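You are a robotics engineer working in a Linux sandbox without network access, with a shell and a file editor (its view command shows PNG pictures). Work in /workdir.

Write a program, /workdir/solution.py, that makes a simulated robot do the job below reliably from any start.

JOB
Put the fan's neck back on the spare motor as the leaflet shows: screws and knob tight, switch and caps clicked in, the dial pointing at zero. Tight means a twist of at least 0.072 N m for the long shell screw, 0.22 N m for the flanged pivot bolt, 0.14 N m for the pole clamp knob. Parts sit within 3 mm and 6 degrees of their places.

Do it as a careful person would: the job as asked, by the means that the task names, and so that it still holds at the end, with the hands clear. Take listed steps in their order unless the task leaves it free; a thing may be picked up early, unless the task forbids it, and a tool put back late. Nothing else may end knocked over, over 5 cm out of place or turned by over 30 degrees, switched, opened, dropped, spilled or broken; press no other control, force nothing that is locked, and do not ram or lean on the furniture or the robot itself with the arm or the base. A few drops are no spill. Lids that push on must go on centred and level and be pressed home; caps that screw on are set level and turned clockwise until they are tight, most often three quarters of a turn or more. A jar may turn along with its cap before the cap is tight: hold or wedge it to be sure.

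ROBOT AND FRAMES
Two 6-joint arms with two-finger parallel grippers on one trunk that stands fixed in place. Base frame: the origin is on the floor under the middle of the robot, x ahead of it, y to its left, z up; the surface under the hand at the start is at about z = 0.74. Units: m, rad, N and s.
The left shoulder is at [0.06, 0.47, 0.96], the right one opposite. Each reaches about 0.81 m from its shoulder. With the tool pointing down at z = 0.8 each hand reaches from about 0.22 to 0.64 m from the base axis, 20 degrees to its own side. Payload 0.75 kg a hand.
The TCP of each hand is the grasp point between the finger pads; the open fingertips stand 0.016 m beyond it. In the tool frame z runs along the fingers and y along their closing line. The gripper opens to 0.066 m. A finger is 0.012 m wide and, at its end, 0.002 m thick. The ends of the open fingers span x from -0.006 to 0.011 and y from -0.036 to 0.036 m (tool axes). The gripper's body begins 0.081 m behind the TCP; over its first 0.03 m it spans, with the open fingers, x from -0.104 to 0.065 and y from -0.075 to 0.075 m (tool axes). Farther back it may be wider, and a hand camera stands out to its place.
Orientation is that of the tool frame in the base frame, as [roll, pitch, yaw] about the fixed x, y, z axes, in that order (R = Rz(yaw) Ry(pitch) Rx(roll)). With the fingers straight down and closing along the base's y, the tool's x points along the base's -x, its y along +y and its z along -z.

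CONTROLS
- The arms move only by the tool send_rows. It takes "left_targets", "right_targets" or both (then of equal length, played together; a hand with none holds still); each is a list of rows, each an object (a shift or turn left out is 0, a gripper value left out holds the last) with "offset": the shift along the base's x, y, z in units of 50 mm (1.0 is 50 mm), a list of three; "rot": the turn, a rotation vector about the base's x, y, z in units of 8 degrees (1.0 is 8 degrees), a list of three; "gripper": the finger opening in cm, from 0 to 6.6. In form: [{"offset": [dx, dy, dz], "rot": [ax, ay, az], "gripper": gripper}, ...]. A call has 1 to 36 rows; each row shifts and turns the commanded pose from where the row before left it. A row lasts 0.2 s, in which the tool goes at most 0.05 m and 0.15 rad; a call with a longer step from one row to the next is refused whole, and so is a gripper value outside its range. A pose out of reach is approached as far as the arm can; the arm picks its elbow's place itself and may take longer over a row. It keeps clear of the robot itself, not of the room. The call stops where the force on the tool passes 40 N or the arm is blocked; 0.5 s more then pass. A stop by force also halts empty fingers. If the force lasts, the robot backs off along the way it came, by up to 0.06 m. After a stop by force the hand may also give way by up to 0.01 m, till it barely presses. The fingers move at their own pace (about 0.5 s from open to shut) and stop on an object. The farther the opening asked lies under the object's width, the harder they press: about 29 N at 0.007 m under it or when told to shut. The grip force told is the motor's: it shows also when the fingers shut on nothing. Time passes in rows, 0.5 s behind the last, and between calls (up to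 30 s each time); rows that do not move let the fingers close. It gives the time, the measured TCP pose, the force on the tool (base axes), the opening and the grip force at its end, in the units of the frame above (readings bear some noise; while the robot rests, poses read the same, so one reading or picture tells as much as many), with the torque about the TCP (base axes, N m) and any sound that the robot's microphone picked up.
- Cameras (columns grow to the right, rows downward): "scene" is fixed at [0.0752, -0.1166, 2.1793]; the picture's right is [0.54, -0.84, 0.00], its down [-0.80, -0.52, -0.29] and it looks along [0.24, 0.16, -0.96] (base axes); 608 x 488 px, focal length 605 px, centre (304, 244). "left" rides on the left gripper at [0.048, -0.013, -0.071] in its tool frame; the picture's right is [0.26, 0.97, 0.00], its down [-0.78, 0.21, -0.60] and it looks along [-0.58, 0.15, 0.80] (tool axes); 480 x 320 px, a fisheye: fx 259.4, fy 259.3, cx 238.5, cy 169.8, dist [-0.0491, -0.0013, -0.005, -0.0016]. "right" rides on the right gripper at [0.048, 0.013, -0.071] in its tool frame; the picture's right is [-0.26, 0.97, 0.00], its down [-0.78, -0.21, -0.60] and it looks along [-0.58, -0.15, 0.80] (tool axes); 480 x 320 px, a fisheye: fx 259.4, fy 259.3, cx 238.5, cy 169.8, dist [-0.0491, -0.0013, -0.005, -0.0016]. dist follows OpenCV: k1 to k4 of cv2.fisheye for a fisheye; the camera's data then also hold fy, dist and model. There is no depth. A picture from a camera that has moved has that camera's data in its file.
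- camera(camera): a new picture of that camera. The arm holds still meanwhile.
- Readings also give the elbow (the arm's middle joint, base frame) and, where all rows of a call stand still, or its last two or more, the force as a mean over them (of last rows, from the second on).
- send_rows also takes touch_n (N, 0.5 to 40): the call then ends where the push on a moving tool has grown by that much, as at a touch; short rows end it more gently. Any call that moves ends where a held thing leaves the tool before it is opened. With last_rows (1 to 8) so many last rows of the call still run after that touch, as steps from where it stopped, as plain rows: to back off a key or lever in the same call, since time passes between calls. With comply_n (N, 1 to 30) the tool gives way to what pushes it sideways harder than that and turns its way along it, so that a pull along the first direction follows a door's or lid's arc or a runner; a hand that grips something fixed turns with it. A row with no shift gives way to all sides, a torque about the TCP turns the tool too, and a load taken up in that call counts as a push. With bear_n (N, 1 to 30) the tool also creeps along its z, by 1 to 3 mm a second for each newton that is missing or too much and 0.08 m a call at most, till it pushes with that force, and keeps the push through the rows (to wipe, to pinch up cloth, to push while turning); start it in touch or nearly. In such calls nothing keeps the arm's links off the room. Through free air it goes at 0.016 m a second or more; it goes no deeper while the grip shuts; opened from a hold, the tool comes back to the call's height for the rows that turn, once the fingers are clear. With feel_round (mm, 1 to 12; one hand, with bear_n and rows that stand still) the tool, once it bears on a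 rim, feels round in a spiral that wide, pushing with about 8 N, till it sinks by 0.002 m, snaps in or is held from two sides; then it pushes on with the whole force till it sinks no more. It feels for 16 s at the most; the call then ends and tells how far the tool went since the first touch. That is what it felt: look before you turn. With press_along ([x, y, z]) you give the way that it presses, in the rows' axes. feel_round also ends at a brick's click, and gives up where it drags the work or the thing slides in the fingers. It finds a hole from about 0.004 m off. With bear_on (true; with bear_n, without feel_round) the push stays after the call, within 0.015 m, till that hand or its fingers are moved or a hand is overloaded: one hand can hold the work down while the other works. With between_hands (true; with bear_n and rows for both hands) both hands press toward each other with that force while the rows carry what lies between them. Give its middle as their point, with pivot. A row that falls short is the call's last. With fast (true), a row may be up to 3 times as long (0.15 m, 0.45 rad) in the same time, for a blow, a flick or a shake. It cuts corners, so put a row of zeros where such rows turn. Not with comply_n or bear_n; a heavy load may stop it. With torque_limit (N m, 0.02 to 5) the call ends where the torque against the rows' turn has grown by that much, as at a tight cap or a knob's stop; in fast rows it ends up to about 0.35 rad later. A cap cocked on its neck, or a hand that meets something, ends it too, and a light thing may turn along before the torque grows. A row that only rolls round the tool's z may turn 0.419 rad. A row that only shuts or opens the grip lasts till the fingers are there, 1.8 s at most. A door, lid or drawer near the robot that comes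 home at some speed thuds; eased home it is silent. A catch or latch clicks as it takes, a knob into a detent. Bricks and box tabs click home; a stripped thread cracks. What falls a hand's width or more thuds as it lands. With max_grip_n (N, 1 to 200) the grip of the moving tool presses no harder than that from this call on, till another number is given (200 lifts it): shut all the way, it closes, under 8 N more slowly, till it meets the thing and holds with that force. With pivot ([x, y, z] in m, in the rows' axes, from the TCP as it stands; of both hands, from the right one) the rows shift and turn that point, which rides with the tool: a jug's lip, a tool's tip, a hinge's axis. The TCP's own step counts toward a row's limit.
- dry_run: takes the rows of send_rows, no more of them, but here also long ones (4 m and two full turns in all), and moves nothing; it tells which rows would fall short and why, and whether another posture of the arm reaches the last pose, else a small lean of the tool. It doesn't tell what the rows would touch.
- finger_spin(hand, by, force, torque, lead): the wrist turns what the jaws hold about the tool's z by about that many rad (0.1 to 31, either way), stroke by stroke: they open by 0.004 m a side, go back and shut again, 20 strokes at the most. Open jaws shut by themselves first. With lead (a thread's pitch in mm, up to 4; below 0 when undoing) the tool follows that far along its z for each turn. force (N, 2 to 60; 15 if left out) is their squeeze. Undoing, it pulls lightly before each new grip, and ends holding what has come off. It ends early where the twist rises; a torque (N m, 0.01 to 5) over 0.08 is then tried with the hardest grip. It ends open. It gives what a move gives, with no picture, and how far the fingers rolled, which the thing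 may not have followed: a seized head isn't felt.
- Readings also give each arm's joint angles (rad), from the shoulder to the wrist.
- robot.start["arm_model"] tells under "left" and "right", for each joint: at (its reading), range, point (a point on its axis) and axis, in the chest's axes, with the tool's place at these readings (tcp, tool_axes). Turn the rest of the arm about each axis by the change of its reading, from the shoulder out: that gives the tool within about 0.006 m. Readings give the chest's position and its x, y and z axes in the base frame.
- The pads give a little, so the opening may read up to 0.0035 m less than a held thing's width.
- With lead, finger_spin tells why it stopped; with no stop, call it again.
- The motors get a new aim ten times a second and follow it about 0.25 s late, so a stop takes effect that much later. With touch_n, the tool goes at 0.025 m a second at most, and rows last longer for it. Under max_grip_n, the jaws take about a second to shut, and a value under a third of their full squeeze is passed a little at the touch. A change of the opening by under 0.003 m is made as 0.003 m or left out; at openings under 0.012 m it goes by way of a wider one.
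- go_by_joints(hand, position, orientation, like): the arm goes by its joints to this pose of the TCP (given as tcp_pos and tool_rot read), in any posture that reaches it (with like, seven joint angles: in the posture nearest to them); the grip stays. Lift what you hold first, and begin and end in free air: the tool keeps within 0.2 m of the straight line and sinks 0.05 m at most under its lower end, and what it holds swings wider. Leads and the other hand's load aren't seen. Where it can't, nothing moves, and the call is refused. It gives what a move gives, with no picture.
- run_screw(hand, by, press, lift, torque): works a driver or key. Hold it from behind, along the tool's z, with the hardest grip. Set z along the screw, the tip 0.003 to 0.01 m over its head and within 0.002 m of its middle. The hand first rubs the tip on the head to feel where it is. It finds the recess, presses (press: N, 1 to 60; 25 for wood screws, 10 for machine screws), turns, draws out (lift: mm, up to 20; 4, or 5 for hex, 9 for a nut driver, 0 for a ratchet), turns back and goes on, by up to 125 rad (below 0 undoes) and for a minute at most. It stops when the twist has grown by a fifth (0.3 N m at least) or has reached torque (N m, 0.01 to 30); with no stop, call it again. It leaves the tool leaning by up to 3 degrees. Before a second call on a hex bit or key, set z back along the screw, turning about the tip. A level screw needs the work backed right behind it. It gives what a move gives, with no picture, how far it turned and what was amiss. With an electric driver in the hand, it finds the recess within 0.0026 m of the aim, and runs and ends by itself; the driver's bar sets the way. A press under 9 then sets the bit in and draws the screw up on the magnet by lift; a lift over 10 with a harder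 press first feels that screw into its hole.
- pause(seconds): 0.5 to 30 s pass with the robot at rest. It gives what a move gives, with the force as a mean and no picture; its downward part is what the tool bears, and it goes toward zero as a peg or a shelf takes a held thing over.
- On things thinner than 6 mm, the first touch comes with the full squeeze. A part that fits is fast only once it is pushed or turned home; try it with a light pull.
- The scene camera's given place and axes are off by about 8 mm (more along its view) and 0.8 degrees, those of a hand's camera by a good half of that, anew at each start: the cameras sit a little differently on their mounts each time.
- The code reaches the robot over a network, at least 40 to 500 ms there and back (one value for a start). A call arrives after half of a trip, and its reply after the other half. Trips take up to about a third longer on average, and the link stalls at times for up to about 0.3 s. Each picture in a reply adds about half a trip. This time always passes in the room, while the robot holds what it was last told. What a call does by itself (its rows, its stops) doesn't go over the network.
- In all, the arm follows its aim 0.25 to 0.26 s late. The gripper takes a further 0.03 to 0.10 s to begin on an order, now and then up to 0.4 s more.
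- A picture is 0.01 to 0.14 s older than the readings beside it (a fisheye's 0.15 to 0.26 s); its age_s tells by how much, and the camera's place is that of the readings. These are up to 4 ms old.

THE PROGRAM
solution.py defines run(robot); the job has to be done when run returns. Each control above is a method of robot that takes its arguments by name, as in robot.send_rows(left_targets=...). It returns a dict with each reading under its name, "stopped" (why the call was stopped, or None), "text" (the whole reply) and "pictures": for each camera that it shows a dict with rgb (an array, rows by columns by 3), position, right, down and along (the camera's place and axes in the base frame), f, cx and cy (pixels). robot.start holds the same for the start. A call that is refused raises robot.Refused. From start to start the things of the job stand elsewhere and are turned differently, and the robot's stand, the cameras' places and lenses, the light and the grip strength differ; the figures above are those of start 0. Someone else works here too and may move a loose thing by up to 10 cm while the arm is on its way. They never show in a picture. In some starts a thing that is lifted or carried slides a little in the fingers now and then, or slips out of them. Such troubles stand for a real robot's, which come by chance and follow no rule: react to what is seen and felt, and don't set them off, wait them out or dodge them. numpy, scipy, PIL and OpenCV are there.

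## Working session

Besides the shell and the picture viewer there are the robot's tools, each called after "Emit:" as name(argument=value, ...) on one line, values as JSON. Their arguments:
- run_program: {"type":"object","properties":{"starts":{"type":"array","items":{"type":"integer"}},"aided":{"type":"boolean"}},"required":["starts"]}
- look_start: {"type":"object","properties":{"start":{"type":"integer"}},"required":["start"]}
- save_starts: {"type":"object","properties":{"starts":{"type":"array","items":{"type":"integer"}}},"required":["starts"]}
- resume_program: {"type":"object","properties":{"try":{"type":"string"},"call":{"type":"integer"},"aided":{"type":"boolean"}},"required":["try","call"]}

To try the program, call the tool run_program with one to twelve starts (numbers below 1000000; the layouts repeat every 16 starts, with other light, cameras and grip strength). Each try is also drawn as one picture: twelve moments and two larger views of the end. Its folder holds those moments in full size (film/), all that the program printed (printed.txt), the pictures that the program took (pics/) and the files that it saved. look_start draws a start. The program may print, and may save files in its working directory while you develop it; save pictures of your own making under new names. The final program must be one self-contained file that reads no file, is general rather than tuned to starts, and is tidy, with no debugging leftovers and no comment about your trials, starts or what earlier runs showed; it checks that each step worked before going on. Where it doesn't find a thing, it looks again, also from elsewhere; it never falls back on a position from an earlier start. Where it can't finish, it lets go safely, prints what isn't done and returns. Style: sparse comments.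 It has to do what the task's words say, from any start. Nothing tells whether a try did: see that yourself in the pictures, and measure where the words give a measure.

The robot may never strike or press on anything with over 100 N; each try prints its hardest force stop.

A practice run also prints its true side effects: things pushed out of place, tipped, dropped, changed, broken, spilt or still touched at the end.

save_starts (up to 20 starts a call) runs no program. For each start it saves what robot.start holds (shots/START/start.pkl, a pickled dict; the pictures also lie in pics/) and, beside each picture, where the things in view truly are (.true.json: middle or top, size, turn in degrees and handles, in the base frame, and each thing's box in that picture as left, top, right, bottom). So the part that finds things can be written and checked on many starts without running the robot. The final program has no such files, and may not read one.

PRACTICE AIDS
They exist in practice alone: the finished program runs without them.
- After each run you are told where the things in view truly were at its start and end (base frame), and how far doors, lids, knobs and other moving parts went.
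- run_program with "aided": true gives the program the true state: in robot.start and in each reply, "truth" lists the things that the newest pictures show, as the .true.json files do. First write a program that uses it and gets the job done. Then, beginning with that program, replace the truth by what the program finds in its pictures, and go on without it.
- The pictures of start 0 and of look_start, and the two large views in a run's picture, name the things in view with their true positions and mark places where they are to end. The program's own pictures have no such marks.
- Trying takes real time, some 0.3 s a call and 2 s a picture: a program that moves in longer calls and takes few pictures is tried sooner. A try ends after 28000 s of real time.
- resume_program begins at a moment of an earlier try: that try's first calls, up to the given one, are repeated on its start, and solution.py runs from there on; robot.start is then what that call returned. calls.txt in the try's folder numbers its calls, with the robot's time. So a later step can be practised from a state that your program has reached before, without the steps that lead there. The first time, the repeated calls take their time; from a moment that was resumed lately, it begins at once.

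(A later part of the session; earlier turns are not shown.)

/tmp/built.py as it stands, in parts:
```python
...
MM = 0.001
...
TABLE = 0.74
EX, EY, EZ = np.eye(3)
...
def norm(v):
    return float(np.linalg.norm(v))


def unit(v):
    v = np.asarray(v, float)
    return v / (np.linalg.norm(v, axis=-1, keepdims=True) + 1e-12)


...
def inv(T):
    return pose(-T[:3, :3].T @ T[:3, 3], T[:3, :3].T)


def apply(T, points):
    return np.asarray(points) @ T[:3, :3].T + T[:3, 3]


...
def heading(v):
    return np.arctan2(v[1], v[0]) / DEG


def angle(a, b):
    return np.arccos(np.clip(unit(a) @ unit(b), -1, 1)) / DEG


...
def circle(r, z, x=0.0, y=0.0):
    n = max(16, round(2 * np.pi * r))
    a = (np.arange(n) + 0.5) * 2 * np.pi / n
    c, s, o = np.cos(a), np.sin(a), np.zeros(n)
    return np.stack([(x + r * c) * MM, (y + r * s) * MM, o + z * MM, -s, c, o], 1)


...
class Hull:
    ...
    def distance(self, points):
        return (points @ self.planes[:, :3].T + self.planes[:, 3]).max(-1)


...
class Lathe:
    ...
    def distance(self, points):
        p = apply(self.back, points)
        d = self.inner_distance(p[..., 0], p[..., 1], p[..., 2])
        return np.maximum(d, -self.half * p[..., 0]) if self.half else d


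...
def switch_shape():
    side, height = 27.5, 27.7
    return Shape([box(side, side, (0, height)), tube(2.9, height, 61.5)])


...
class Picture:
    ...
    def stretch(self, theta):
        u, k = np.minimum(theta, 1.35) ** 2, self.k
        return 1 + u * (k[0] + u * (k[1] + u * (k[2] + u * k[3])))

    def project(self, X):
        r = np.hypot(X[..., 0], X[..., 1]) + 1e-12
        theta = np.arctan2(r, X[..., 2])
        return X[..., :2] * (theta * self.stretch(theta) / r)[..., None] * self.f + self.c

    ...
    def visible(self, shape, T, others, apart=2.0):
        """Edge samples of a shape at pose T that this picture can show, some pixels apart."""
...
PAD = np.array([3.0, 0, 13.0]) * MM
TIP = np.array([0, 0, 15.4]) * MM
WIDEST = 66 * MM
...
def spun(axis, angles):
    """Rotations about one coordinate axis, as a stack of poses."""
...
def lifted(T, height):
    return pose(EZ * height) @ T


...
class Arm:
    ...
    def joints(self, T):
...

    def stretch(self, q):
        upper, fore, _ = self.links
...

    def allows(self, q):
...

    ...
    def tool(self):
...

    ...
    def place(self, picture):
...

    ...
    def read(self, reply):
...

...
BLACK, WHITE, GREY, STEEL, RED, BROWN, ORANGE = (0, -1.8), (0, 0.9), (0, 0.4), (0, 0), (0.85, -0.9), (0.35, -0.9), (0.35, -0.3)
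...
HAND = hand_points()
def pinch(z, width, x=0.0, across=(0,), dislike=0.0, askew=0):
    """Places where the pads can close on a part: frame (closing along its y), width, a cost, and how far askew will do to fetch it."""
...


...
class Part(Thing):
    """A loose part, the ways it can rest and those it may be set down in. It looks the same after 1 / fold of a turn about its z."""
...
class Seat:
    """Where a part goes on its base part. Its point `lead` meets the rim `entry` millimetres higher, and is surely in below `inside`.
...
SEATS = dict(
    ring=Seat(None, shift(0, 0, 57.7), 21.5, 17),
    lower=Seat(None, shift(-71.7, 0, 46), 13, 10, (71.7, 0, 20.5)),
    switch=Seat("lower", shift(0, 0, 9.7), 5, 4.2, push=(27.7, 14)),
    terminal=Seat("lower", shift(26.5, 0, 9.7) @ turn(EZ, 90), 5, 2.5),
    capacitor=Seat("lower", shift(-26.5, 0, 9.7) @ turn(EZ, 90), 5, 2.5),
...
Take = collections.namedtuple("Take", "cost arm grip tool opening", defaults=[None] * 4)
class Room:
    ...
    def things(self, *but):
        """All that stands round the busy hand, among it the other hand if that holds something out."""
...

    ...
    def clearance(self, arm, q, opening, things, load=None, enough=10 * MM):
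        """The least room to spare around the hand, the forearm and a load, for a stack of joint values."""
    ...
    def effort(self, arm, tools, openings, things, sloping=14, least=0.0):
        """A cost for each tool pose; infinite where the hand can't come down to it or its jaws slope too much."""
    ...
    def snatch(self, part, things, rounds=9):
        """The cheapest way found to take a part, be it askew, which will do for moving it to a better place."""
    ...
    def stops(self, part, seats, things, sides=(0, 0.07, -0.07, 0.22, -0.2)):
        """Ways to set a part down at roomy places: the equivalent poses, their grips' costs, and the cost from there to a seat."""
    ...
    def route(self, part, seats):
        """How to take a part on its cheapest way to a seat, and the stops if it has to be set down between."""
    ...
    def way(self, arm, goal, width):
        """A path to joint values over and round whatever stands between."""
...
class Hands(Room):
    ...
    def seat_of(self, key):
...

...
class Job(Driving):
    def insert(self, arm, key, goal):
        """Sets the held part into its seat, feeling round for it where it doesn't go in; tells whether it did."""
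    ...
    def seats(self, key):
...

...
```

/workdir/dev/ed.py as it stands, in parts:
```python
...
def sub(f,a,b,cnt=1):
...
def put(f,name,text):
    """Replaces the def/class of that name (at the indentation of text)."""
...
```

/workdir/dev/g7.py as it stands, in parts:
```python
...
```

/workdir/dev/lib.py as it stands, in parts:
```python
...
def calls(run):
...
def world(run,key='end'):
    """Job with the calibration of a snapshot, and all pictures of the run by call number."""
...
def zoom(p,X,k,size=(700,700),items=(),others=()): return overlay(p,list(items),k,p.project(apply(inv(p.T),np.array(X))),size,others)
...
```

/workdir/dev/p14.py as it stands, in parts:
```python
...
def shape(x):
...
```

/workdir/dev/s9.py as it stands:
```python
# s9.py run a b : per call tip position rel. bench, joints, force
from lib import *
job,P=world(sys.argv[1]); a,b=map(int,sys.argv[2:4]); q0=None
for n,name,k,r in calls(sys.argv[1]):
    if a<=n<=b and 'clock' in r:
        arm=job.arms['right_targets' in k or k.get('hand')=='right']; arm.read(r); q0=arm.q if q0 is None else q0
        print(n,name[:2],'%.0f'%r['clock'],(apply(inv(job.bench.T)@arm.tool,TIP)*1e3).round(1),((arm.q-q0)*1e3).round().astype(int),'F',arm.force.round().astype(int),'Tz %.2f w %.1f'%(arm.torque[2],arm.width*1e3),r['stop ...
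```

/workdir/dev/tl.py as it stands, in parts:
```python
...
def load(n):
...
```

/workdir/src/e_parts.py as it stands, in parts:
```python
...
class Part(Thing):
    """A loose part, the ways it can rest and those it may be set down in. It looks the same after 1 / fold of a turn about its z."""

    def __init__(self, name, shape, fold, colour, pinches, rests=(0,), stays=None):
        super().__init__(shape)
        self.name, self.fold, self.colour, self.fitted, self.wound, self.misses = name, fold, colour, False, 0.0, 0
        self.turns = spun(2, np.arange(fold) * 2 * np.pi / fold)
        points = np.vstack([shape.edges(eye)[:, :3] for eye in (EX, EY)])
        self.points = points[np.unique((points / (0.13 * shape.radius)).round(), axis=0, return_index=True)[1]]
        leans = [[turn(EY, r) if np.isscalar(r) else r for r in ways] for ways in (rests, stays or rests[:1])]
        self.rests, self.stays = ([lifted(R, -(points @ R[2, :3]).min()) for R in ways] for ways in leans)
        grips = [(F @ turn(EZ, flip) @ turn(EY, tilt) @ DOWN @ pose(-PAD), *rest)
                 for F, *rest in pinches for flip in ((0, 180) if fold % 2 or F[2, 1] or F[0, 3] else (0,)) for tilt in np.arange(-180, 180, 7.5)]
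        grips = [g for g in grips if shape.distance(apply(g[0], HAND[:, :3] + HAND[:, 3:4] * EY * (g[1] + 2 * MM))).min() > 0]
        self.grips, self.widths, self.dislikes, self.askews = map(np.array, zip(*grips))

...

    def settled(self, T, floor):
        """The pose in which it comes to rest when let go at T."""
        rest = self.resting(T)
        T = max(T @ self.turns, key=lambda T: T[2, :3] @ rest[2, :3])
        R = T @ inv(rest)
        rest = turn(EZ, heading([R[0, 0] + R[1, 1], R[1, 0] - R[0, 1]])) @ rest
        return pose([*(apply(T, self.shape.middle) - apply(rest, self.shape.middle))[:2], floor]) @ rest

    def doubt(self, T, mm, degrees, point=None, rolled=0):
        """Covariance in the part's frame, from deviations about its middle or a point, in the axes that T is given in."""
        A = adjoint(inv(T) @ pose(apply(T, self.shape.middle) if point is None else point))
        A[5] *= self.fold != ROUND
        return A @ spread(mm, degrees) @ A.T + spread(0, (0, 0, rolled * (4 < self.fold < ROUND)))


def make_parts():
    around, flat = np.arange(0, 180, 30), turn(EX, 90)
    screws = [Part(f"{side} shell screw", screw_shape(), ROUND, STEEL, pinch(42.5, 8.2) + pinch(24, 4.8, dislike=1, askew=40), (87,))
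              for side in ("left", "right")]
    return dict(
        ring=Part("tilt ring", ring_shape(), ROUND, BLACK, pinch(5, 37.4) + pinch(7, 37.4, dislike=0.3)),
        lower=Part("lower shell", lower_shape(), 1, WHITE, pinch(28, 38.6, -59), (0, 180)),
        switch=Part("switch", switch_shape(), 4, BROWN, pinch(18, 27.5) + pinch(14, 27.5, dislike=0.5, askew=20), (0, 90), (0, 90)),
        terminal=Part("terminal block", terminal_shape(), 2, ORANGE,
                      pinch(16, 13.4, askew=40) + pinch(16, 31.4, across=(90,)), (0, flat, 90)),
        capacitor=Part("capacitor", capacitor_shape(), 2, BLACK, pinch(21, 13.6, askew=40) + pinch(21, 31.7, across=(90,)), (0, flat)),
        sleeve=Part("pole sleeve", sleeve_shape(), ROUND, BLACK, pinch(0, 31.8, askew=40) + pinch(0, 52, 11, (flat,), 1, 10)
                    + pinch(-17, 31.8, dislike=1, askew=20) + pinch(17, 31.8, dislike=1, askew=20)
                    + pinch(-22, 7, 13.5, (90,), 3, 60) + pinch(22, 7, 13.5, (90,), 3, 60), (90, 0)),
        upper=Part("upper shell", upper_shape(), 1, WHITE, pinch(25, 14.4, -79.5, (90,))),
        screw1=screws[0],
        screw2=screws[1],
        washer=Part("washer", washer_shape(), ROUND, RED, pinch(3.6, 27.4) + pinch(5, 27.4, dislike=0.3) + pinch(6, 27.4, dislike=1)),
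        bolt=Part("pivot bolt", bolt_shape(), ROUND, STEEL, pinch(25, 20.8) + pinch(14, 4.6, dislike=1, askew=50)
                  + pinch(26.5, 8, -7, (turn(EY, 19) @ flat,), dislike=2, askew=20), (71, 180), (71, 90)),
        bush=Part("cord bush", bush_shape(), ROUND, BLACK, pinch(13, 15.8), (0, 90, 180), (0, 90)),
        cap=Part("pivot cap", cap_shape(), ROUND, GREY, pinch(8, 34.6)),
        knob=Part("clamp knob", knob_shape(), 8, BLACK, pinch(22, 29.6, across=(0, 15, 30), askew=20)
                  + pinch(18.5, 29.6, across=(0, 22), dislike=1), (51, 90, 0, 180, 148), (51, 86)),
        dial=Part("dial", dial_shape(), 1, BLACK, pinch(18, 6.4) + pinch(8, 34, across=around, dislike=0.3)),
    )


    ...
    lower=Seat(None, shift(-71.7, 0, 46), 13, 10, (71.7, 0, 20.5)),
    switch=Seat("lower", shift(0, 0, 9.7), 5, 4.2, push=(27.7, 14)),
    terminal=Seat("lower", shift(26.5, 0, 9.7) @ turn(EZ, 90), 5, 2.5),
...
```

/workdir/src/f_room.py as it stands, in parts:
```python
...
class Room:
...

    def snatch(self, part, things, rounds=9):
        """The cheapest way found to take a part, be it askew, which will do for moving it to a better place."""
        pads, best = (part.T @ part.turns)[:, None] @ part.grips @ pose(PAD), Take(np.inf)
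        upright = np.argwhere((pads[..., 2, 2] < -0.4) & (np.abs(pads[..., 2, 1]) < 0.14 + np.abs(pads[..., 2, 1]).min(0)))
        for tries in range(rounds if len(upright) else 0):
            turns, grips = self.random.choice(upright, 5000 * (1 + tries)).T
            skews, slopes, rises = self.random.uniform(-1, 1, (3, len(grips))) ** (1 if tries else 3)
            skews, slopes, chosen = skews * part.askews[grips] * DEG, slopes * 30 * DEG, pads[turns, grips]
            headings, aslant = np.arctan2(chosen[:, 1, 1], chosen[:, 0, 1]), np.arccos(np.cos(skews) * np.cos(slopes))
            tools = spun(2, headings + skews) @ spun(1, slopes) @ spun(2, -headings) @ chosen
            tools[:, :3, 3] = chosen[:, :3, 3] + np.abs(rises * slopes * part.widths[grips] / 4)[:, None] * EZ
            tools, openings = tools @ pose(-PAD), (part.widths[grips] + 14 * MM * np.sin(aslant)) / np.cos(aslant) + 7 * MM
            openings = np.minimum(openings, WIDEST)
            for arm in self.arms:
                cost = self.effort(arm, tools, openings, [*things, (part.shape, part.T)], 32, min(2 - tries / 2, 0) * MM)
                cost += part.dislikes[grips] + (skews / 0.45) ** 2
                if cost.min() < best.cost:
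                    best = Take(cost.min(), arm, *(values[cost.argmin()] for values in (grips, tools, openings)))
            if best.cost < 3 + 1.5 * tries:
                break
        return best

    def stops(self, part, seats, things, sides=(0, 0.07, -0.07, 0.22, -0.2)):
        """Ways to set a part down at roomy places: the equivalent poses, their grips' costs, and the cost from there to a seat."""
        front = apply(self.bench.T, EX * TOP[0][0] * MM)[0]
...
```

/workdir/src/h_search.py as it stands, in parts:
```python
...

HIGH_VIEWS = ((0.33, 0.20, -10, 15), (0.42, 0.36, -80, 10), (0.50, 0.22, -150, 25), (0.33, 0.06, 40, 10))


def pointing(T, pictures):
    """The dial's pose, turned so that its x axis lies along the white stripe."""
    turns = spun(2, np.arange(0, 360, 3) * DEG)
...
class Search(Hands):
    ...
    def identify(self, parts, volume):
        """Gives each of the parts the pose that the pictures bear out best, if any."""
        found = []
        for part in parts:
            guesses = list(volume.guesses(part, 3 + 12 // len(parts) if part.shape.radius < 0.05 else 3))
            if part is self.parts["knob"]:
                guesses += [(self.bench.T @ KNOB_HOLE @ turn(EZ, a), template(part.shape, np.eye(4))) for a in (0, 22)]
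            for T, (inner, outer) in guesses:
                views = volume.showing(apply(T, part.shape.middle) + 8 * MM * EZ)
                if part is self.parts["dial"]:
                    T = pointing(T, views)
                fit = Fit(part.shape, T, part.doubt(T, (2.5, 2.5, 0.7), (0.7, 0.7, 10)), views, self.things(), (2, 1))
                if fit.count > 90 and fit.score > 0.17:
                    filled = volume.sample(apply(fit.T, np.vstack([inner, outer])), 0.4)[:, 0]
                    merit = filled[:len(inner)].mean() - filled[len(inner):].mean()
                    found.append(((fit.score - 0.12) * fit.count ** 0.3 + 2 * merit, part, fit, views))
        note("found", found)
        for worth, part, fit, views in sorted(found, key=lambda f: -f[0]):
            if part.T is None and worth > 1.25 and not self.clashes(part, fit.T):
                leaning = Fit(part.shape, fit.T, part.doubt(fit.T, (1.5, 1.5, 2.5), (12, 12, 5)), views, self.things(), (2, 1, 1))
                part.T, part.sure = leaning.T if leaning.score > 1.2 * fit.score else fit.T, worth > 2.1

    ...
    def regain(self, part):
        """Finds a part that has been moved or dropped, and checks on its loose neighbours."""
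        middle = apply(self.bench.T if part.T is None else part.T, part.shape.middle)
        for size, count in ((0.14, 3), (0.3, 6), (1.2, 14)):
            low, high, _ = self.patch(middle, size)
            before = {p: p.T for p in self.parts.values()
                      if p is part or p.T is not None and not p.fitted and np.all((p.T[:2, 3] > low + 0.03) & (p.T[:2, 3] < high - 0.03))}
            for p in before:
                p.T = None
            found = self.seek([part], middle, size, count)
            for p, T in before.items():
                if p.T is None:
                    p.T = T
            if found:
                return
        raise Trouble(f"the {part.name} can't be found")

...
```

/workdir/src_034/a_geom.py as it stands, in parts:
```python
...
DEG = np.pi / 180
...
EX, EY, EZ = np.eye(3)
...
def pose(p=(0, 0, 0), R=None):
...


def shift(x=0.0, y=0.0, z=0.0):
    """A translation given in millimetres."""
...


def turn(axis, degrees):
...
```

```bash
cd /workdir
grep -l crack runs/035*/log.txt; W=150 dev/L 035_start103 "STEP knob" "STEP dial" | head -8; grep "seen knob" runs/035_start103/log.txt | cut -c1-120; echo;  W=150 dev/L 035_start108 "STEP sleeve" "STEP upper" | head -24; cat dev/t6.py
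```

```text
1095 1442s STEP knob real 1980 cpu 74
1095 1442s route clamp knob inf left direct tilt 180 slope 0 w 30 open 37
1095 1442s TROUBLE there is no way to take the clamp knob
1110 1479s route clamp knob inf left direct tilt 180 slope 0 w 30 open 37
1110 1479s TROUBLE there is no way to take the clamp knob
1126 1524s route clamp knob inf left direct tilt 180 slope -0 w 30 open 37
1126 1524s TROUBLE there is no way to take the clamp knob
1140 1551s route clamp knob inf left direct tilt 180 slope 0 w 30 open 37
72 138s seen knob True est-true 0.4,0.3,-0.6 tilt 0/0 yaw 27/115.0

303 482s STEP sleeve real 635 cpu 45
303 482s route pole sleeve 6.22 left via tilt 55 slope -18 w 52 open 66
306 497s refine pole sleeve n 89 score 0.76 moved -0.5,1.1,-0.2 -0.3,-0.0,-0.4 est-true 0.4,1.4,-0.7 tilt 90/0 yaw -96/-171.0
315 507s gripped -14.1,-24.6,4.7 rot -1.5,-0.8,-2.3 F 6.3,-10.4,0.6 w 0.0 z 35.5
315 507s TROUBLE the pole sleeve isn't in the fingers
330 551s rack 0.30 94
330 551s rack 0.36 160
330 551s route pole sleeve inf left direct tilt 90 slope 0 w 32 open 39
330 551s TROUBLE there is no way to take the pole sleeve
344 591s rack 0.50 159
344 591s rack 0.38 168
344 591s route pole sleeve 14.56 left via tilt 63 slope -24 w 7 open 37
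349 614s refine pole sleeve n 183 score 0.58 moved 0.5,0.7,0.5 -0.2,-0.1,0.4 est-true 1.8,1.3,-0.6 tilt 90/0 yaw 114/-144.0
350 616s TEXT stopped in row 4 (left hand): the force on the tool passed its limit at 53 N (the readings are from after the stop); the commanded pose 
351 617s TROUBLE the left arm was stopped
366 650s rack 0.39 139
366 650s rack 0.53 144
366 650s route pole sleeve inf left direct tilt 90 slope -0 w 32 open 39
366 650s TROUBLE there is no way to take the pole sleeve
380 687s rack 0.38 144
380 687s rack 0.46 93
380 687s route pole sleeve 12.95 left via tilt 61 slope -18 w 7 open 33
385 707s refine pole sleeve n 146 score 0.64 moved 0.2,1.6,-0.2 -0.3,-0.3,0.5 est-true 1.0,2.1,-0.9 tilt 90/0 yaw 136/-144.0
411 738s gripped -9.8,-14.0,2.2 rot 3.2,-3.6,-1.9 F -0.1,-4.4,4.0 w 13.8 z 26.2
from lib import *
for a in sys.argv[1:]:
    s,key=a.split(':'); s=int(s)
    d,truth=shot(s); room=Room(Stub(d)); fill(room,truth)
    for k,T in pickle.load(open(f'found/found{s+32}.pkl','rb')).items():
        if T is not None and 'screw' not in k: room.parts[k].T=T
    p=room.parts[key]; things=room.things(*[q for k,q in room.parts.items() if not('screw' in k and key=='sleeve')]); print(s,key,apply(inv(room.bench.T)@p.T,p.shape.middle)*1e3,heading(p.T[:3,2]))
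    def eff(arm,tools,op,things,sl):
        q=arm.joints(tools); ids=np.flatnonzero(arm.allows(q)&(tools[:,2,2]<-.3))
        if len(ids):
            sp=np.concatenate([room.clearance(arm,q[i],op[i],things) for i in np.array_split(ids,1+len(ids)//2000)])
            for i,v in zip(ids[np.argsort(-sp)[:2]],-np.sort(-sp)):
                P=apply(tools[i],HAND[:,:3]+HAND[:,3:4]*EY*op[i]); g=np.minimum(room.distance(P,things,.06),P[:,2]-TABLE)-HAND[:,4]; j=g.argmin()
                print('  ',arm.side,'spare %.1f above %.1f tilt %.0f az %.0f slope %.0f stretch %.3f w %.0f'%(v*1e3,room.clearance(arm,arm.joints(lifted(tools[i:i+1],.035)),op[i],things)[0]*1e3,angle(tools[i][:3,2],-EZ),heading(tools[i][:3,2]),np.degrees(np.arcsin(tools[i][2,1])),arm.stretch(q[i]),op[i]*1e3),HAND[j,:3]*1e3,(apply(inv(room.bench.T),P[j])*1e3).round(),'q5 %.1f'%q[i,5])
        return np.full(len(tools),np.inf)
    room.effort=eff; room.snatch(p,things)
```

```bash
cd /workdir/dev; export OMP_NUM_THREADS=1 OPENBLAS_NUM_THREADS=1; python s9.py 035_start108 304 315 | cut -c1-140; cat > w4.py <<'E'
from lib import *
job,P=world('035_start108','sleeve'); p=job.parts['sleeve']; X=apply(p.T,p.shape.middle); print('sleeve',apply(inv(job.bench.T),X)*1e3,heading(p.T[:3,2]))
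ns=sorted([n for n in P if n<307],key=lambda n:-len(P[n].visible(p.shape,p.T,job.things(p))))[:2]+[306]
ims=[zoom(P[n],X,2.5,(440,440)) for n in ns]
job,P=world('035_start103','knob'); p=job.parts['knob']; X=apply(p.T,p.shape.middle); print('knob',apply(inv(job.bench.T),X)*1e3,X,[norm((X-a.shoulder)[:2]) for a in job.arms],[a.errors[6:12]*1e3 for a in job.arms])
ns=sorted([n for n in P if n<1130],key=lambda n:-len(P[n].visible(p.shape,p.T,job.things(p))))[:3]
ims+=[zoom(P[n],X,2.5,(440,440)) for n in ns]
cv2.imwrite('/workdir/v/a.png',np.vstack([np.hstack(ims[:3]),np.hstack(ims[3:])]))
t=job.snatch(p,job.things(p)); print(t.cost); s=job.stops(p,job.seats('knob'),job.things(p)); print(s[2].round(1))
E
python w4.py
```

```text
304 se 496 [ 112.1 -149.8  111.5] [0 0 0 0 0 0] F [-3  2  4] Tz 0.30 w 65.9 
305 go 497 [ 111.5 -149.5  105.2] [ 0  9  0  0 -2  2] F [-11  12   5] Tz 0.07 w 65.9 
307 se 499 [ 111.5 -147.4   31.8] [   0  151  -30  128  -56 -161] F [-13  12   7] Tz 0.33 w 65.9 
308 se 500 [ 111.7 -148.    26.4] [   0  165  -39  136  -61 -173] F [-14  12   8] Tz 0.28 w 65.9 
309 go 501 [ 112.4 -149.4   27.5] [   0  165  -37  152  -70 -169] F [ 4 -6 -3] Tz 0.36 w 65.9 
310 go 502 [ 112.  -149.1   26.7] [   0  165  -37  145  -68 -161] F [ 0  1 -1] Tz -0.30 w 65.9 
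311 go 503 [ 112.3 -149.    27.1] [   0  165  -37  149  -68 -178] F [-1  2 -1] Tz -0.16 w 65.9 
312 go 504 [ 112.8 -148.9   26.4] [   0  168  -37  163  -70 -194] F [-2  2  3] Tz 0.05 w 65.9 
313 go 504 [ 112.5 -148.4   23.9] [   0  172  -37  166  -70 -197] F [-2  4  4] Tz 0.07 w 65.9 
314 go 505 [ 111.4 -148.3   21.6] [   0  172  -32  163  -74 -192] F [ 0 -1  2] Tz 0.17 w 65.9 
315 se 507 [  97.8 -172.4   27.2] [ -35  173  -47  163  -82 -203] F [  6 -10   1] Tz 0.53 w 0.0 
sleeve [ 118.88 -147.65   15.5 ] -80.86318791338856
knob [ 134.38 -262.69   12.36] [ 0.65 -0.02  0.75] [0.7691181718084488, 0.7473277899620301] [array([  0.15,   3.99,  -1.12,  61.75,  -4.29, -33.06]), array([  0.91,   0.45,  -1.57,  38.58, -56.73, -47.07])]
inf
[2.5 2.4 2.4 2.4 2.4 2.4 2.8 2.9 4.4 4.4 4.4 4.4 4.4 4.4 4.4 4.4 3.  2.4 2.4 2.5 2.6 3.1 2.7 2.4 2.4 4.4 4.4 4.5 4.5 4.8 4.5 4.4 4.4 3.  3.4 3.4 2.3 2.3 2.4 3.4 3.4 3.4 4.5 4.6 4.4 4.4 4.4 4.4 4.4 4.4 3.5 3.4 3.3 3.8
 3.1 2.7 2.5 2.4 2.6 5.  4.8 5.9 4.8 4.6 4.5 4.4 4.7 3.  3.4 3.4 3.2 3.3 3.4 3.4 3.4 3.4 4.3 4.3 4.3 4.3 4.5 4.7 4.5 4.4 6. ]
```

View /workdir/v/a.png

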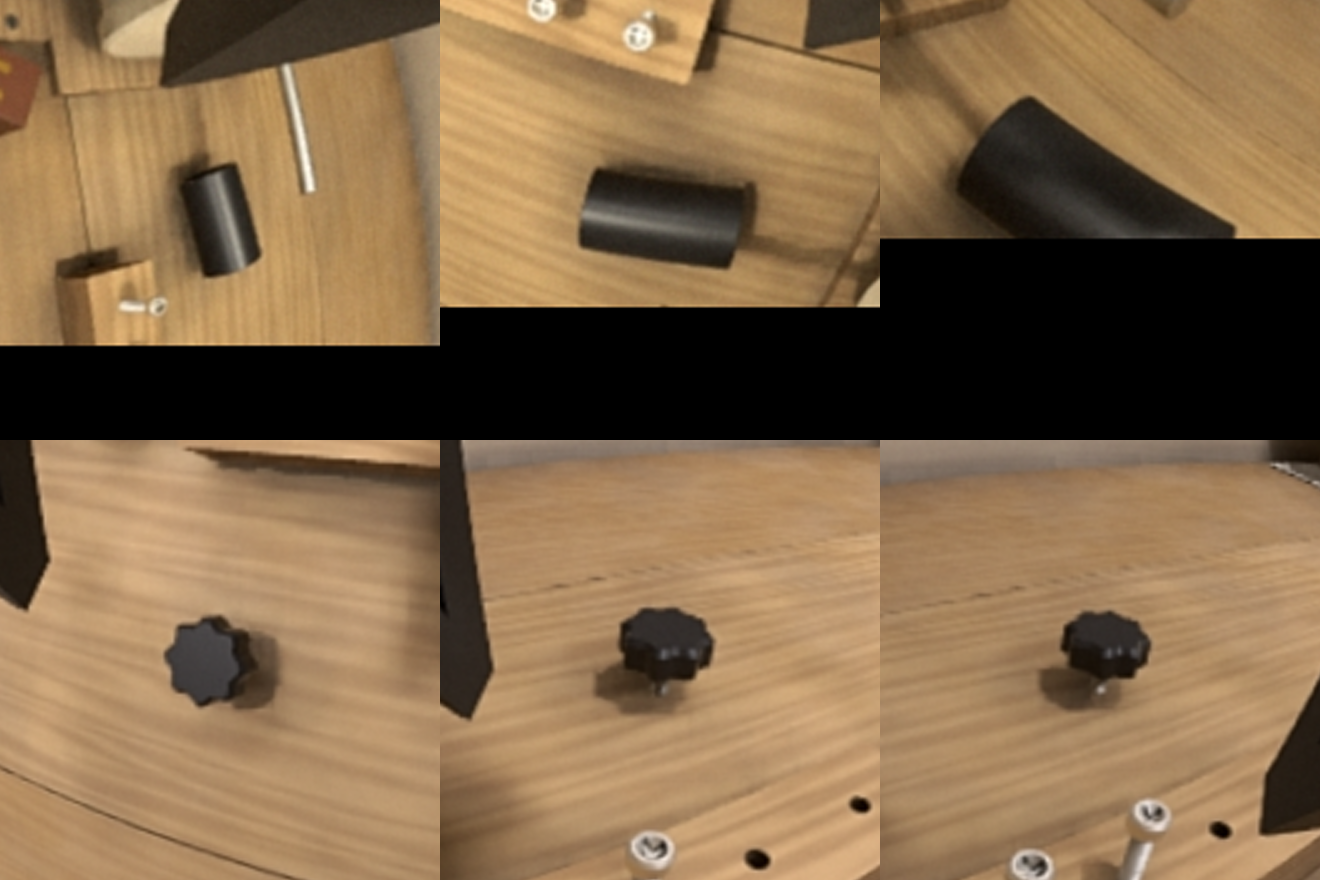

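```bash
cd /workdir/dev; export OMP_NUM_THREADS=1 OPENBLAS_NUM_THREADS=1; grep -n "HOLE" ../src/b_shapes.py; grep -n -A9 "def stands_shape" ../src/b_shapes.py;  grep -n -A6 "def knob_shape\|def sleeve_shape" ../src/b_shapes.py; cat > t7.py <<'E'
# t7.py run state key : best snatch candidates by clearance
from lib import *
room,P=world(sys.argv[1],sys.argv[2]); key=sys.argv[3]; p=room.parts[key]; things=room.things(p)
def eff(arm,tools,op,things,*a):
    q=arm.joints(tools); ids=np.flatnonzero(arm.allows(q)&(tools[:,2,2]<-.3))
    if len(ids):
        sp=np.concatenate([room.clearance(arm,q[i],op[i],things) for i in np.array_split(ids,1+len(ids)//2000)])
        for i,v in zip(ids[np.argsort(-sp)[:1]],-np.sort(-sp)):
            P=apply(tools[i],HAND[:,:3]+HAND[:,3:4]*EY*op[i]); g=np.minimum(room.distance(P,things,.06),P[:,2]-TABLE)-HAND[:,4]; j=g.argmin()
            print('  ',arm.side,len(ids),'spare %.1f (hand %.1f) above %.1f tilt %.0f az %.0f slope %.0f stretch %.3f w %.0f'%(v*1e3,g.min()*1e3,room.clearance(arm,arm.joints(lifted(tools[i:i+1],.035)),op[i],things)[0]*1e3,angle(tools[i][:3,2],-EZ),heading(tools[i][:3,2]),np.degrees(np.arcsin(tools[i][2,1])),arm.stretch(q[i]),op[i]*1e3),HAND[j,:3]*1e3,(apply(inv(room.bench.T),P[j])*1e3).round(),'q5 %.1f'%q[i,5])
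    return np.full(len(tools),np.inf)
room.effort=eff; room.snatch(p,things,3)
E
python t7.py 035_start103 knob knob; python t7.py 035_start108 sleeve sleeve; python - <<'E'
from lib import *
job,P=world('035_start108','sleeve'); arm=job.arms[0]; p=job.parts['sleeve']
for n,name,k,r in calls('035_start108'):
    if n==314: arm.read(r)
for w in (66,60,52,40,20,0):
    X=apply(arm.tool,HAND[:108,:3]+HAND[:108,3:4]*EY*w*MM); g=job.distance(X,job.things(p)); h=job.distance(X,[(p.shape,p.T)])
    print(w,'%.1f'%(g.min()*1e3),apply(inv(job.bench.T),X[g.argmin()])*1e3,'sleeve %.1f %.1f'%(h[:54].min()*1e3,h[54:].min()*1e3),apply(inv(job.bench.T),X[[2,56]]).ravel()*1e3)
E
```

```text
7:SCREW_HOLES = dict(screw1=shift(45.2, -172, 4), screw2=shift(45.2, -200, 4))
8:KNOB_HOLE = shift(45.2, -263.7, 15.6)
9:DRIVER_HOLE = shift(10.8, -358, 6) @ turn(EZ, 12)
48:def stands_shape():
49-    rack_top, block_top, tray, rail, rails, seat_top = 26.1, 70.0, 5.8, 6.4, (-172.0, -127.3), 12.2
50-    solids = [
51-        box((28.2, 62.1), (-284.6, -154.9), (0, rack_top)),
52-        box((-13.7, 35.9), (-382.9, -333.4), (0, block_top)),
53-        box((-183.5, -116.2), (-154.7, -95.3), (0, tray)),
54-        box(rails, (-140.8, -135.6), (tray, rail)),
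55-        box(rails, (-114.0, -108.8), (tray, rail)),
56-        box((-139.7, -109.6), (-374.7, -344.7), (0, seat_top)),
57-        box((-208.4, -191.0), (-319.7, -280.2), (0, 8.8)),
146:def knob_shape():
147-    neck, under, top = 11.0, 16.2, 26.2
148-    marks = [outline([turn(EZ, 22.5 * i)[:3, 0] * (13.8, 15.9)[i % 2] + z * EZ for i in range(16)]) for z in (under, top)]
149-    return Shape([tube(2.4, 0, neck), tube(5.4, neck, under), tube(13.4, under, top, drawn=False)], marks)
150-
151-
152-def screw_shape():
--
178:def sleeve_shape():
179-    half = 26.5
180-    return Shape([tube(15.9, -half, half, 13.0)])
181-
182-
183-def finger_shape(side, grow=0.0):
184-    """One finger in the tool's frame, with the jaws shut."""
   right 93 spare -12.6 (hand -12.6) above -3.1 tilt 60 az 21 slope -8 stretch 0.574 w 39 [  12.  -12. -125.] [  23. -317.   84.] q5 1.5
   right 168 spare -11.4 (hand -11.4) above -7.3 tilt 56 az 22 slope 24 stretch 0.578 w 46 [ 22. -46. -92.] [  42. -329.   47.] q5 1.8
   right 257 spare -10.2 (hand -10.2) above -12.4 tilt 56 az 23 slope 21 stretch 0.577 w 46 [  12.  -12. -125.] [  25. -315.   89.] q5 1.6
   left 37 spare -0.8 (hand -0.8) above 2.1 tilt 56 az -8 slope -23 stretch 0.581 w 66 [ -93.   12. -100.] [ 72. -86. 154.] q5 -1.9
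   left 217 spare 0.6 (hand 0.6) above 1.8 tilt 56 az -8 slope -22 stretch 0.581 w 66 [ -93.   12. -100.] [ 73. -88. 156.] q5 -1.9
   left 281 spare 2.0 (hand 1.9) above 2.4 tilt 49 az -11 slope 22 stretch 0.583 w 66 [-3.4 -2.  15.6] [ 101. -120.    3.] q5 1.5
66 14.6 [  60.52 -201.06   56.59] sleeve 3.4 5.0 [ 107.41 -117.88    8.54  114.16 -179.96   29.89]
60 12.7 [  58.38 -181.31   49.8 ] sleeve 0.5 2.0 [ 107.72 -120.7     9.51  113.86 -177.14   28.92]
52 10.3 [  57.97 -177.54   48.5 ] sleeve -1.4 -0.6 [ 108.13 -124.46   10.8   113.45 -173.38   27.63]
40 7.8 [  57.35 -171.9    46.56] sleeve -0.6 -1.4 [ 108.74 -130.11   12.74  112.83 -167.73   25.69]
20 10.5 [  56.33 -162.49   43.33] sleeve -1.4 -1.2 [ 109.77 -139.51   15.98  111.81 -158.33   22.45]
0 7.7 [  57.15 -170.02   45.91] sleeve -0.9 -0.7 [ 110.79 -148.92   19.22  110.79 -148.92   19.22]
```

```bash
cd /workdir
cp -r src src_035; cd dev; cat ed.py | head -30; python - <<'E'
import pickle,glob
for d in sorted(glob.glob('/workdir/runs/035_start*')):
    o=[]
    for k in ('ring','washer','bush'):
        try: S=pickle.load(open(d+'/state_%s.pkl'%k,'rb')); o+=[t['yaw'] for t in S['truth'] if 'driver' in t['name']]
        except Exception as e: pass
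    print(d[-3:],o,end='; ')
E
W=140 ./L 035_start103 "STEP drive_screw1" "STEP washer" | grep "screwdriver" | awk '{print $1,$3,$8,$11,$15,$17}' | paste - - -; grep -n -A8 "def driver_shape" ../src/b_shapes.py
```

```text
import re
def sub(f,a,b,cnt=1):
    f='/workdir/'+(f if '/' in f else __import__('glob').glob('/workdir/src/'+f+'_*')[0][9:]); s=open(f).read(); assert a in s,('missing',a[:60]); open(f,'w').write(s.replace(a,b) if cnt==0 else s.replace(a,b,cnt))
def put(f,name,text):
    """Replaces the def/class of that name (at the indentation of text)."""
    f='/workdir/'+(f if '/' in f else __import__('glob').glob('/workdir/src/'+f+'_*')[0][9:]); s=open(f).read()
    m=re.search(r'^( *)(def|class) %s\b.*\n(?:(?:\1 .*)?\n)*'%name,s,re.M); assert m,name
    old=m.group(0); tail=old[len(old.rstrip('\n')):]
    open(f,'w').write(s[:m.start()]+(text.strip('\n')+tail if text.strip() else '')+s[m.end():])
100 [83.0, 83.0, 91.0]; 101 [83.0, 91.0, 101.0]; 102 [83.0, 109.0, 95.0]; 103 [83.0, 97.0, 114.0]; 104 [83.0, 83.0, 84.0]; 107 [83.0, 74.0, 101.0]; 108 [83.0, 67.0, 66.0]; 109 [83.0, 83.0]; 111 [83.0, 78.0, 102.0]; t97 [83.0, 94.0, 95.0]; t98 [83.0, 78.0, 78.0]; t99 [83.0, 90.0, 122.0]; 590 refine 0.66 0.7,-0.1,-0.3 1/86 13/83.0	608 grasp 0.64 0.3,-0.1,-0.6 1/86 12/88.0	611 grasp 0.49 -0.1,-0.0,-0.5 0/86 39/112.0
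614 refine 0.54 -0.2,-0.3,-1.0 0/86 38/114.0	619 grasp 0.59 -0.4,-0.2,0.2 1/87 38/116.0	624 grasp 0.55 -0.0,-0.1,-0.1 1/87 160/-128.0
627 grasp 0.56 0.0,0.0,-0.0 1/87 160/-112.0	654 grasp 0.53 0.1,0.4,0.4 1/88 89/174.0	657 grasp 0.63 -0.0,-0.1,-0.1 1/87 152/-134.0
660 grasp 0.57 0.0,0.0,-0.2 0/87 152/-127.0	685 grasp 0.58 0.3,0.2,0.0 1/87 32/105.0	688 grasp 0.55 0.1,-0.0,0.3 0/86 39/120.0
691 refine 0.54 -0.2,0.1,0.5 0/86 40/120.0	697 grasp 0.51 0.2,0.2,-0.3 1/86 39/119.0	702 grasp 0.67 0.1,-0.0,-0.0 0/87 13/95.0
719 refine 0.61 0.6,0.6,0.2 1/87 13/97.0		
76:def driver_shape():
77-    handle = [(0, 99.5), (4.6, 99.6), (8, 100.5), (10.6, 102.5), (12.6, 105.5), (13.1, 110.5), (12.2, 116.5), (12, 122.5), (13.2, 130.4),
78-              (15, 140.2), (15.8, 150), (16.1, 165), (16.1, 194), (14.4, 199), (10.7, 202), (3.8, 204), (0, 204.1)]
79-    return Shape([Lathe([(0, 0), (0.8, 0), (3, 5), (3, 100), (0, 100)]), Squarish(handle, 2.7, (126, 188.3))])
80-
81-
82-def hand_shape():
83-    """A hand that holds the screwdriver."""
84-    fingers = [Hull(s.corners / MM + [0, 14 * side, 0], False) for side in (1, -1) for s in finger_shape(side, 1.5).solids]
```

```bash
cd /workdir/dev; cat > /tmp/e1.py <<'E'
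import sys; sys.path.insert(0,'/workdir/dev')
from ed import *
sub('e','''It looks the same after 1 / fold of a turn about its z."""

    def __init__(self, name, shape, fold, colour, pinches, rests=(0,), stays=None):''','''
    It fits again after 1 / fold of a turn about its z, and looks the same after that or after 1 / looks of a turn.
    """

    def __init__(self, name, shape, fold, colour, pinches, rests=(0,), stays=None, looks=None):''')
sub('e','those it may be set down in. \n','those it may be set down in.\n\n')
sub('e','''        self.turns = spun(2, np.arange(fold) * 2 * np.pi / fold)
''','''        self.turns, self.alike = (spun(2, np.arange(n) * 2 * np.pi / n) for n in (fold, looks or fold))
''')
put('e','resting','''
    def facing(self, T, way):
        """Of the poses that look like T, the one whose x axis points most nearly a given way."""
        return max(T @ self.alike, key=lambda T: T[:3, 0] @ way)

    def resting(self, T):
        """The rest that is nearest to a pose."""
        return max(self.rests, key=lambda rest: ((T @ self.alike)[:, 2, :3] @ rest[2, :3]).max())
''')
put('e','settled','''
    def settled(self, T, floor):
        """The pose in which it comes to rest when let go at T."""
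        rest = max(self.resting(T) @ self.alike, key=lambda rest: T[2, :3] @ rest[2, :3])
        R = T @ inv(rest)
        rest = turn(EZ, heading([R[0, 0] + R[1, 1], R[1, 0] - R[0, 1]])) @ rest
        return pose([*(apply(T, self.shape.middle) - apply(rest, self.shape.middle))[:2], floor]) @ rest
''')
sub('e','''switch_shape(), 4, BROWN, pinch(18, 27.5) + pinch(14, 27.5, dislike=0.5, askew=20), (0, 90), (0, 90)),''',
 '''switch_shape(), 1, BROWN, pinch(18, 27.5, across=(0, 90))
                    + pinch(14, 27.5, across=(0, 90), dislike=0.5, askew=20), (0, 90), (0, 90), looks=4),''')
sub('e','switch=Seat("lower", shift(0, 0, 9.7), 5,','switch=Seat("lower", shift(0, 0, 9.7) @ turn(EZ, -90), 5,')
sub('e','''pinch(42.5, 8.2) + pinch(24, 4.8, dislike=1, askew=40), (87,))
              for side in ("left", "right")]''','''pinch(42.5, 8.2) + pinch(42, 8.2, -2.9, dislike=2)
                   + pinch(24, 4.8, -1.2, dislike=1, askew=40), (87,)) for side in ("left", "right")]''')
sub('h','''                if p.T is None:
                    p.T = T
''','''                p.T = T if p.T is None else p.facing(p.T, AS_FOUND if T is None else T[:3, 0])
''')
sub('h','''                part.T, part.sure = leaning.T if leaning.score > 1.2 * fit.score else fit.T, worth > 2.1''',
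'''                part.T, part.sure = part.facing(leaning.T if leaning.score > 1.2 * fit.score else fit.T, AS_FOUND), worth > 2.1''')
sub('h','''(0.33, 0.06, 40, 10))
''','''(0.33, 0.06, 40, 10))
# The switch takes the dial one way round only, but its four sides look alike. Its zero is taken to be on the side that lies up,
# or if it stands, on the side that needs the least turn. Its x axis points away from that side.
AS_FOUND = np.array([0, -1, -3])
''')
put('f','snatch','''
    def snatch(self, part, things, rounds=9):
        """The cheapest way found to take a part, be it askew or short, which will do for moving it to a better place."""
        pads, best = (part.T @ part.turns)[:, None] @ part.grips @ pose(PAD), Take(np.inf)
        upright = np.argwhere((pads[..., 2, 2] < -0.4) & (np.abs(pads[..., 2, 1]) < 0.14 + np.abs(pads[..., 2, 1]).min(0)))
        for tries in range(rounds if len(upright) else 0):
            turns, grips = self.random.choice(upright, 5000 * (1 + tries)).T
            skews, slopes, rises, shorts = self.random.uniform(-1, 1, (4, len(grips))) ** (1 if tries else 3)
            skews, slopes, chosen, widths = skews * part.askews[grips] * DEG, slopes * 30 * DEG, pads[turns, grips], part.widths[grips]
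            headings, aslant = np.arctan2(chosen[:, 1, 1], chosen[:, 0, 1]), np.arccos(np.cos(skews) * np.cos(slopes))
            tools = spun(2, headings + skews) @ spun(1, slopes) @ spun(2, -headings) @ chosen
            back = np.abs(rises * slopes)[:, None] * EZ - np.maximum(shorts, 0)[:, None] * tools[:, :3, 2]
            tools[:, :3, 3] = chosen[:, :3, 3] + back * widths[:, None] / 4
            tools, openings = tools @ pose(-PAD), np.minimum((widths + 14 * MM * np.sin(aslant)) / np.cos(aslant) + 7 * MM, WIDEST)
            for arm in self.arms:
                cost = self.effort(arm, tools, openings, [*things, (part.shape, part.T)], 32, min(2 - tries / 2, 0) * MM)
                ok = np.isfinite(cost)
                cost[ok] += (part.dislikes[grips] + (skews / 0.45) ** 2)[ok] + (5 * MM / part.bite(tools[ok], widths[ok])) ** 2
                if cost.min() < best.cost:
                    best = Take(cost.min(), arm, *(values[cost.argmin()] for values in (grips, tools, openings)))
            if best.cost < 3 + 1.5 * tries:
                break
        return best
''')
sub('e','''    def doubt(self, T, mm''','''    def bite(self, tools, widths):
        """For some tool poses, how far from their tips both jaws still meet the part."""
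        depths, shares = np.arange(1, 17, 1.5) * MM, np.array([[0.47, 0.4], [-0.47, -0.4]])
        tools = (inv(self.T) @ tools @ pose(TIP + PAD * EX))[:, None, None, None, :3]
        points = tools[..., 3] + tools[..., 1] * (widths[:, None, None] * shares)[..., None, None] - tools[..., 2] * depths[:, None]
        return np.where(self.shape.distance(points) < 0, depths, 0.5 * MM).max((2, 3)).min(1)

    def doubt(self, T, mm''')
E
python /tmp/e1.py; grep -n -A6 "    def distance" ../src/a_geom.py | tail -9; cat > t8.py <<'E'
# t8.py run:state:key ... : route in a recorded state
from lib import *
for a in sys.argv[1:]:
    run,st,key=a.split(':'); room,P=world(run,st); p=room.parts[key]
    for a_ in room.arms: a_.held=None
    for i in range(3):
        t0=time.time(); t,stops=room.route(p,lifted(room.seat_of(key),SEATS[key].drop)@p.turns)
        if not np.isfinite(t.cost): print(a,'inf'); continue
        q=t.arm.joints(t.tool[None])
        print(a,'%.1f'%t.cost,t.arm.side,'via' if stops else 'direct','tilt %.0f az %.0f slope %.0f w %.0f open %.0f bite %.1f spare %.1f q4 %.2f q5 %.1f'%(angle(t.tool[:3,2],-EZ),heading(t.tool[:3,2]),t.tool[2,1]/DEG,p.widths[t.grip]*1e3,t.opening*1e3,p.bite(t.tool[None],p.widths[[t.grip]])[0]*1e3,room.clearance(t.arm,q,t.opening,room.things(p))[0]*1e3,q[0,4],q[0,5]),(apply(t.tool,PAD)-apply(p.T,p.shape.middle))*1e3,'%.1fs'%(time.time()-t0))
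E
export OMP_NUM_THREADS=1 OPENBLAS_NUM_THREADS=1; python t8.py 035_start103:knob:knob 035_start108:sleeve:sleeve 035_start100:washer:screw2 035_start109:washer:screw2
```

```text
250-class Squarish(Lathe):
--
300:    def distance(self, points):
301-        return np.min([s.distance(points) for s in self.solids], 0)
302-
303-    def edges(self, eye):
304-        return np.vstack([s.edges(eye) for s in self.solids] + self.marks)
305-
306-    def __add__(self, other):
035_start103:knob:knob inf
035_start103:knob:knob inf
035_start103:knob:knob 29.2 right via tilt 53 az 18 slope -2 w 30 open 39 bite 1.0 spare -1.5 q4 0.52 q5 1.1 [-5.39 -1.77 13.41] 4.5s
035_start108:sleeve:sleeve 11.3 left via tilt 55 az -8 slope -21 w 52 open 66 bite 2.5 spare -1.4 q4 0.66 q5 -1.9 [-10.86  -1.75   1.87] 9.3s
035_start108:sleeve:sleeve 8.5 left via tilt 55 az -8 slope -18 w 52 open 66 bite 4.0 spare -1.5 q4 0.65 q5 -1.8 [-10.86  -1.75   0.07] 11.0s
035_start108:sleeve:sleeve 10.7 left via tilt 48 az -11 slope 20 w 52 open 66 bite 2.5 spare -0.6 q4 0.66 q5 1.5 [-10.86  -1.75   2.81] 9.2s
035_start100:washer:screw2 6.2 left via tilt 15 az 125 slope 15 w 8 open 19 bite 2.5 spare -1.0 q4 1.11 q5 -1.7 [-12.27 -16.64   3.16] 31.0s
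035_start100:washer:screw2 4.0 left via tilt 17 az 127 slope 16 w 8 open 20 bite 4.0 spare -0.9 q4 1.15 q5 -1.7 [-12.44 -16.39   2.13] 30.8s
035_start100:washer:screw2 6.4 left via tilt 16 az 126 slope 16 w 8 open 20 bite 2.5 spare -0.9 q4 1.14 q5 -1.7 [-12.24 -16.66   3.21] 30.7s
035_start109:washer:screw2 7.7 right via tilt 3 az 60 slope 0 w 8 open 15 bite 4.0 spare 7.5 q4 0.90 q5 2.8 [ 8.93 18.48  1.12] 2.1s
035_start109:washer:screw2 7.7 right via tilt 3 az 60 slope 0 w 8 open 15 bite 4.0 spare 7.5 q4 0.90 q5 2.8 [ 8.93 18.48  1.12] 2.1s
035_start109:washer:screw2 7.7 right via tilt 3 az 60 slope 0 w 8 open 15 bite 4.0 spare 7.5 q4 0.90 q5 2.8 [ 8.93 18.48  1.12] 2.1s
```

```bash
cd /workdir/dev; export OMP_NUM_THREADS=1 OPENBLAS_NUM_THREADS=1; cat > w5.py <<'E'
from lib import *
out=[]
for s in ('103','104','99','111'):
    job,P=world('035_start'+s,'ring')
    for n,name,k,r in calls('035_start'+s):
        if 'clock' in r: last=r
        if n in P:
            p=P[n]; o=job.arms[p.arm is job.arms[0]]; o.read(last); T=o.tool; c=apply(T,[0,0,-.12]); X=apply(inv(p.T),c); uv=p.project(X)
            if X[2]>0.05 and 60<uv[0]<420 and 50<uv[1]<270 and norm(X)<.45: out.append((norm(X),s,n,p,T,o.width,o.side,unit(apply(inv(T),p.T[:3,3])-[0,0,-.12])))
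out.sort(key=lambda x:x[0]); ims=[]; dirs=[]
for d,s,n,p,T,w,side,v in out:
    if any(angle(v,u)<14 for u in dirs) or len(ims)>5: continue
    dirs.append(v); print(s,n,side,round(d,2),v)
    c=p.project(apply(inv(p.T)@T,[0,0,-.12])); k=d*7; M=np.array([[-k,0,220+k*c[0]],[0,-k,220+k*c[1]]]); im=cv2.warpAffine(p.rgb[:,:,::-1].copy(),M,(440,440),flags=cv2.INTER_CUBIC); im=(255*(im/255)**0.6).astype(np.uint8)
    L=HAND[108:,:3]+HAND[108:,3:4]*EY*w; L[:,1]*=-1 if side=='left' else 1
    for X,r in zip(apply(inv(p.T)@T,L),HAND[108:,4]): cv2.circle(im,tuple((p.project(X)@M[:,:2].T+M[:,2]).round().astype(int)),int(r/norm(X)*260*k),(255,255,0),1,cv2.LINE_AA)
    ims.append(im)
ims+=[np.zeros((440,440,3),np.uint8)]*6
cv2.imwrite('/workdir/v/a.png',np.vstack([np.hstack(ims[:3]),np.hstack(ims[3:6])]))
E
python w5.py
```

```text
111 897 right 0.23 [ 0.9  -0.09  0.43]
```

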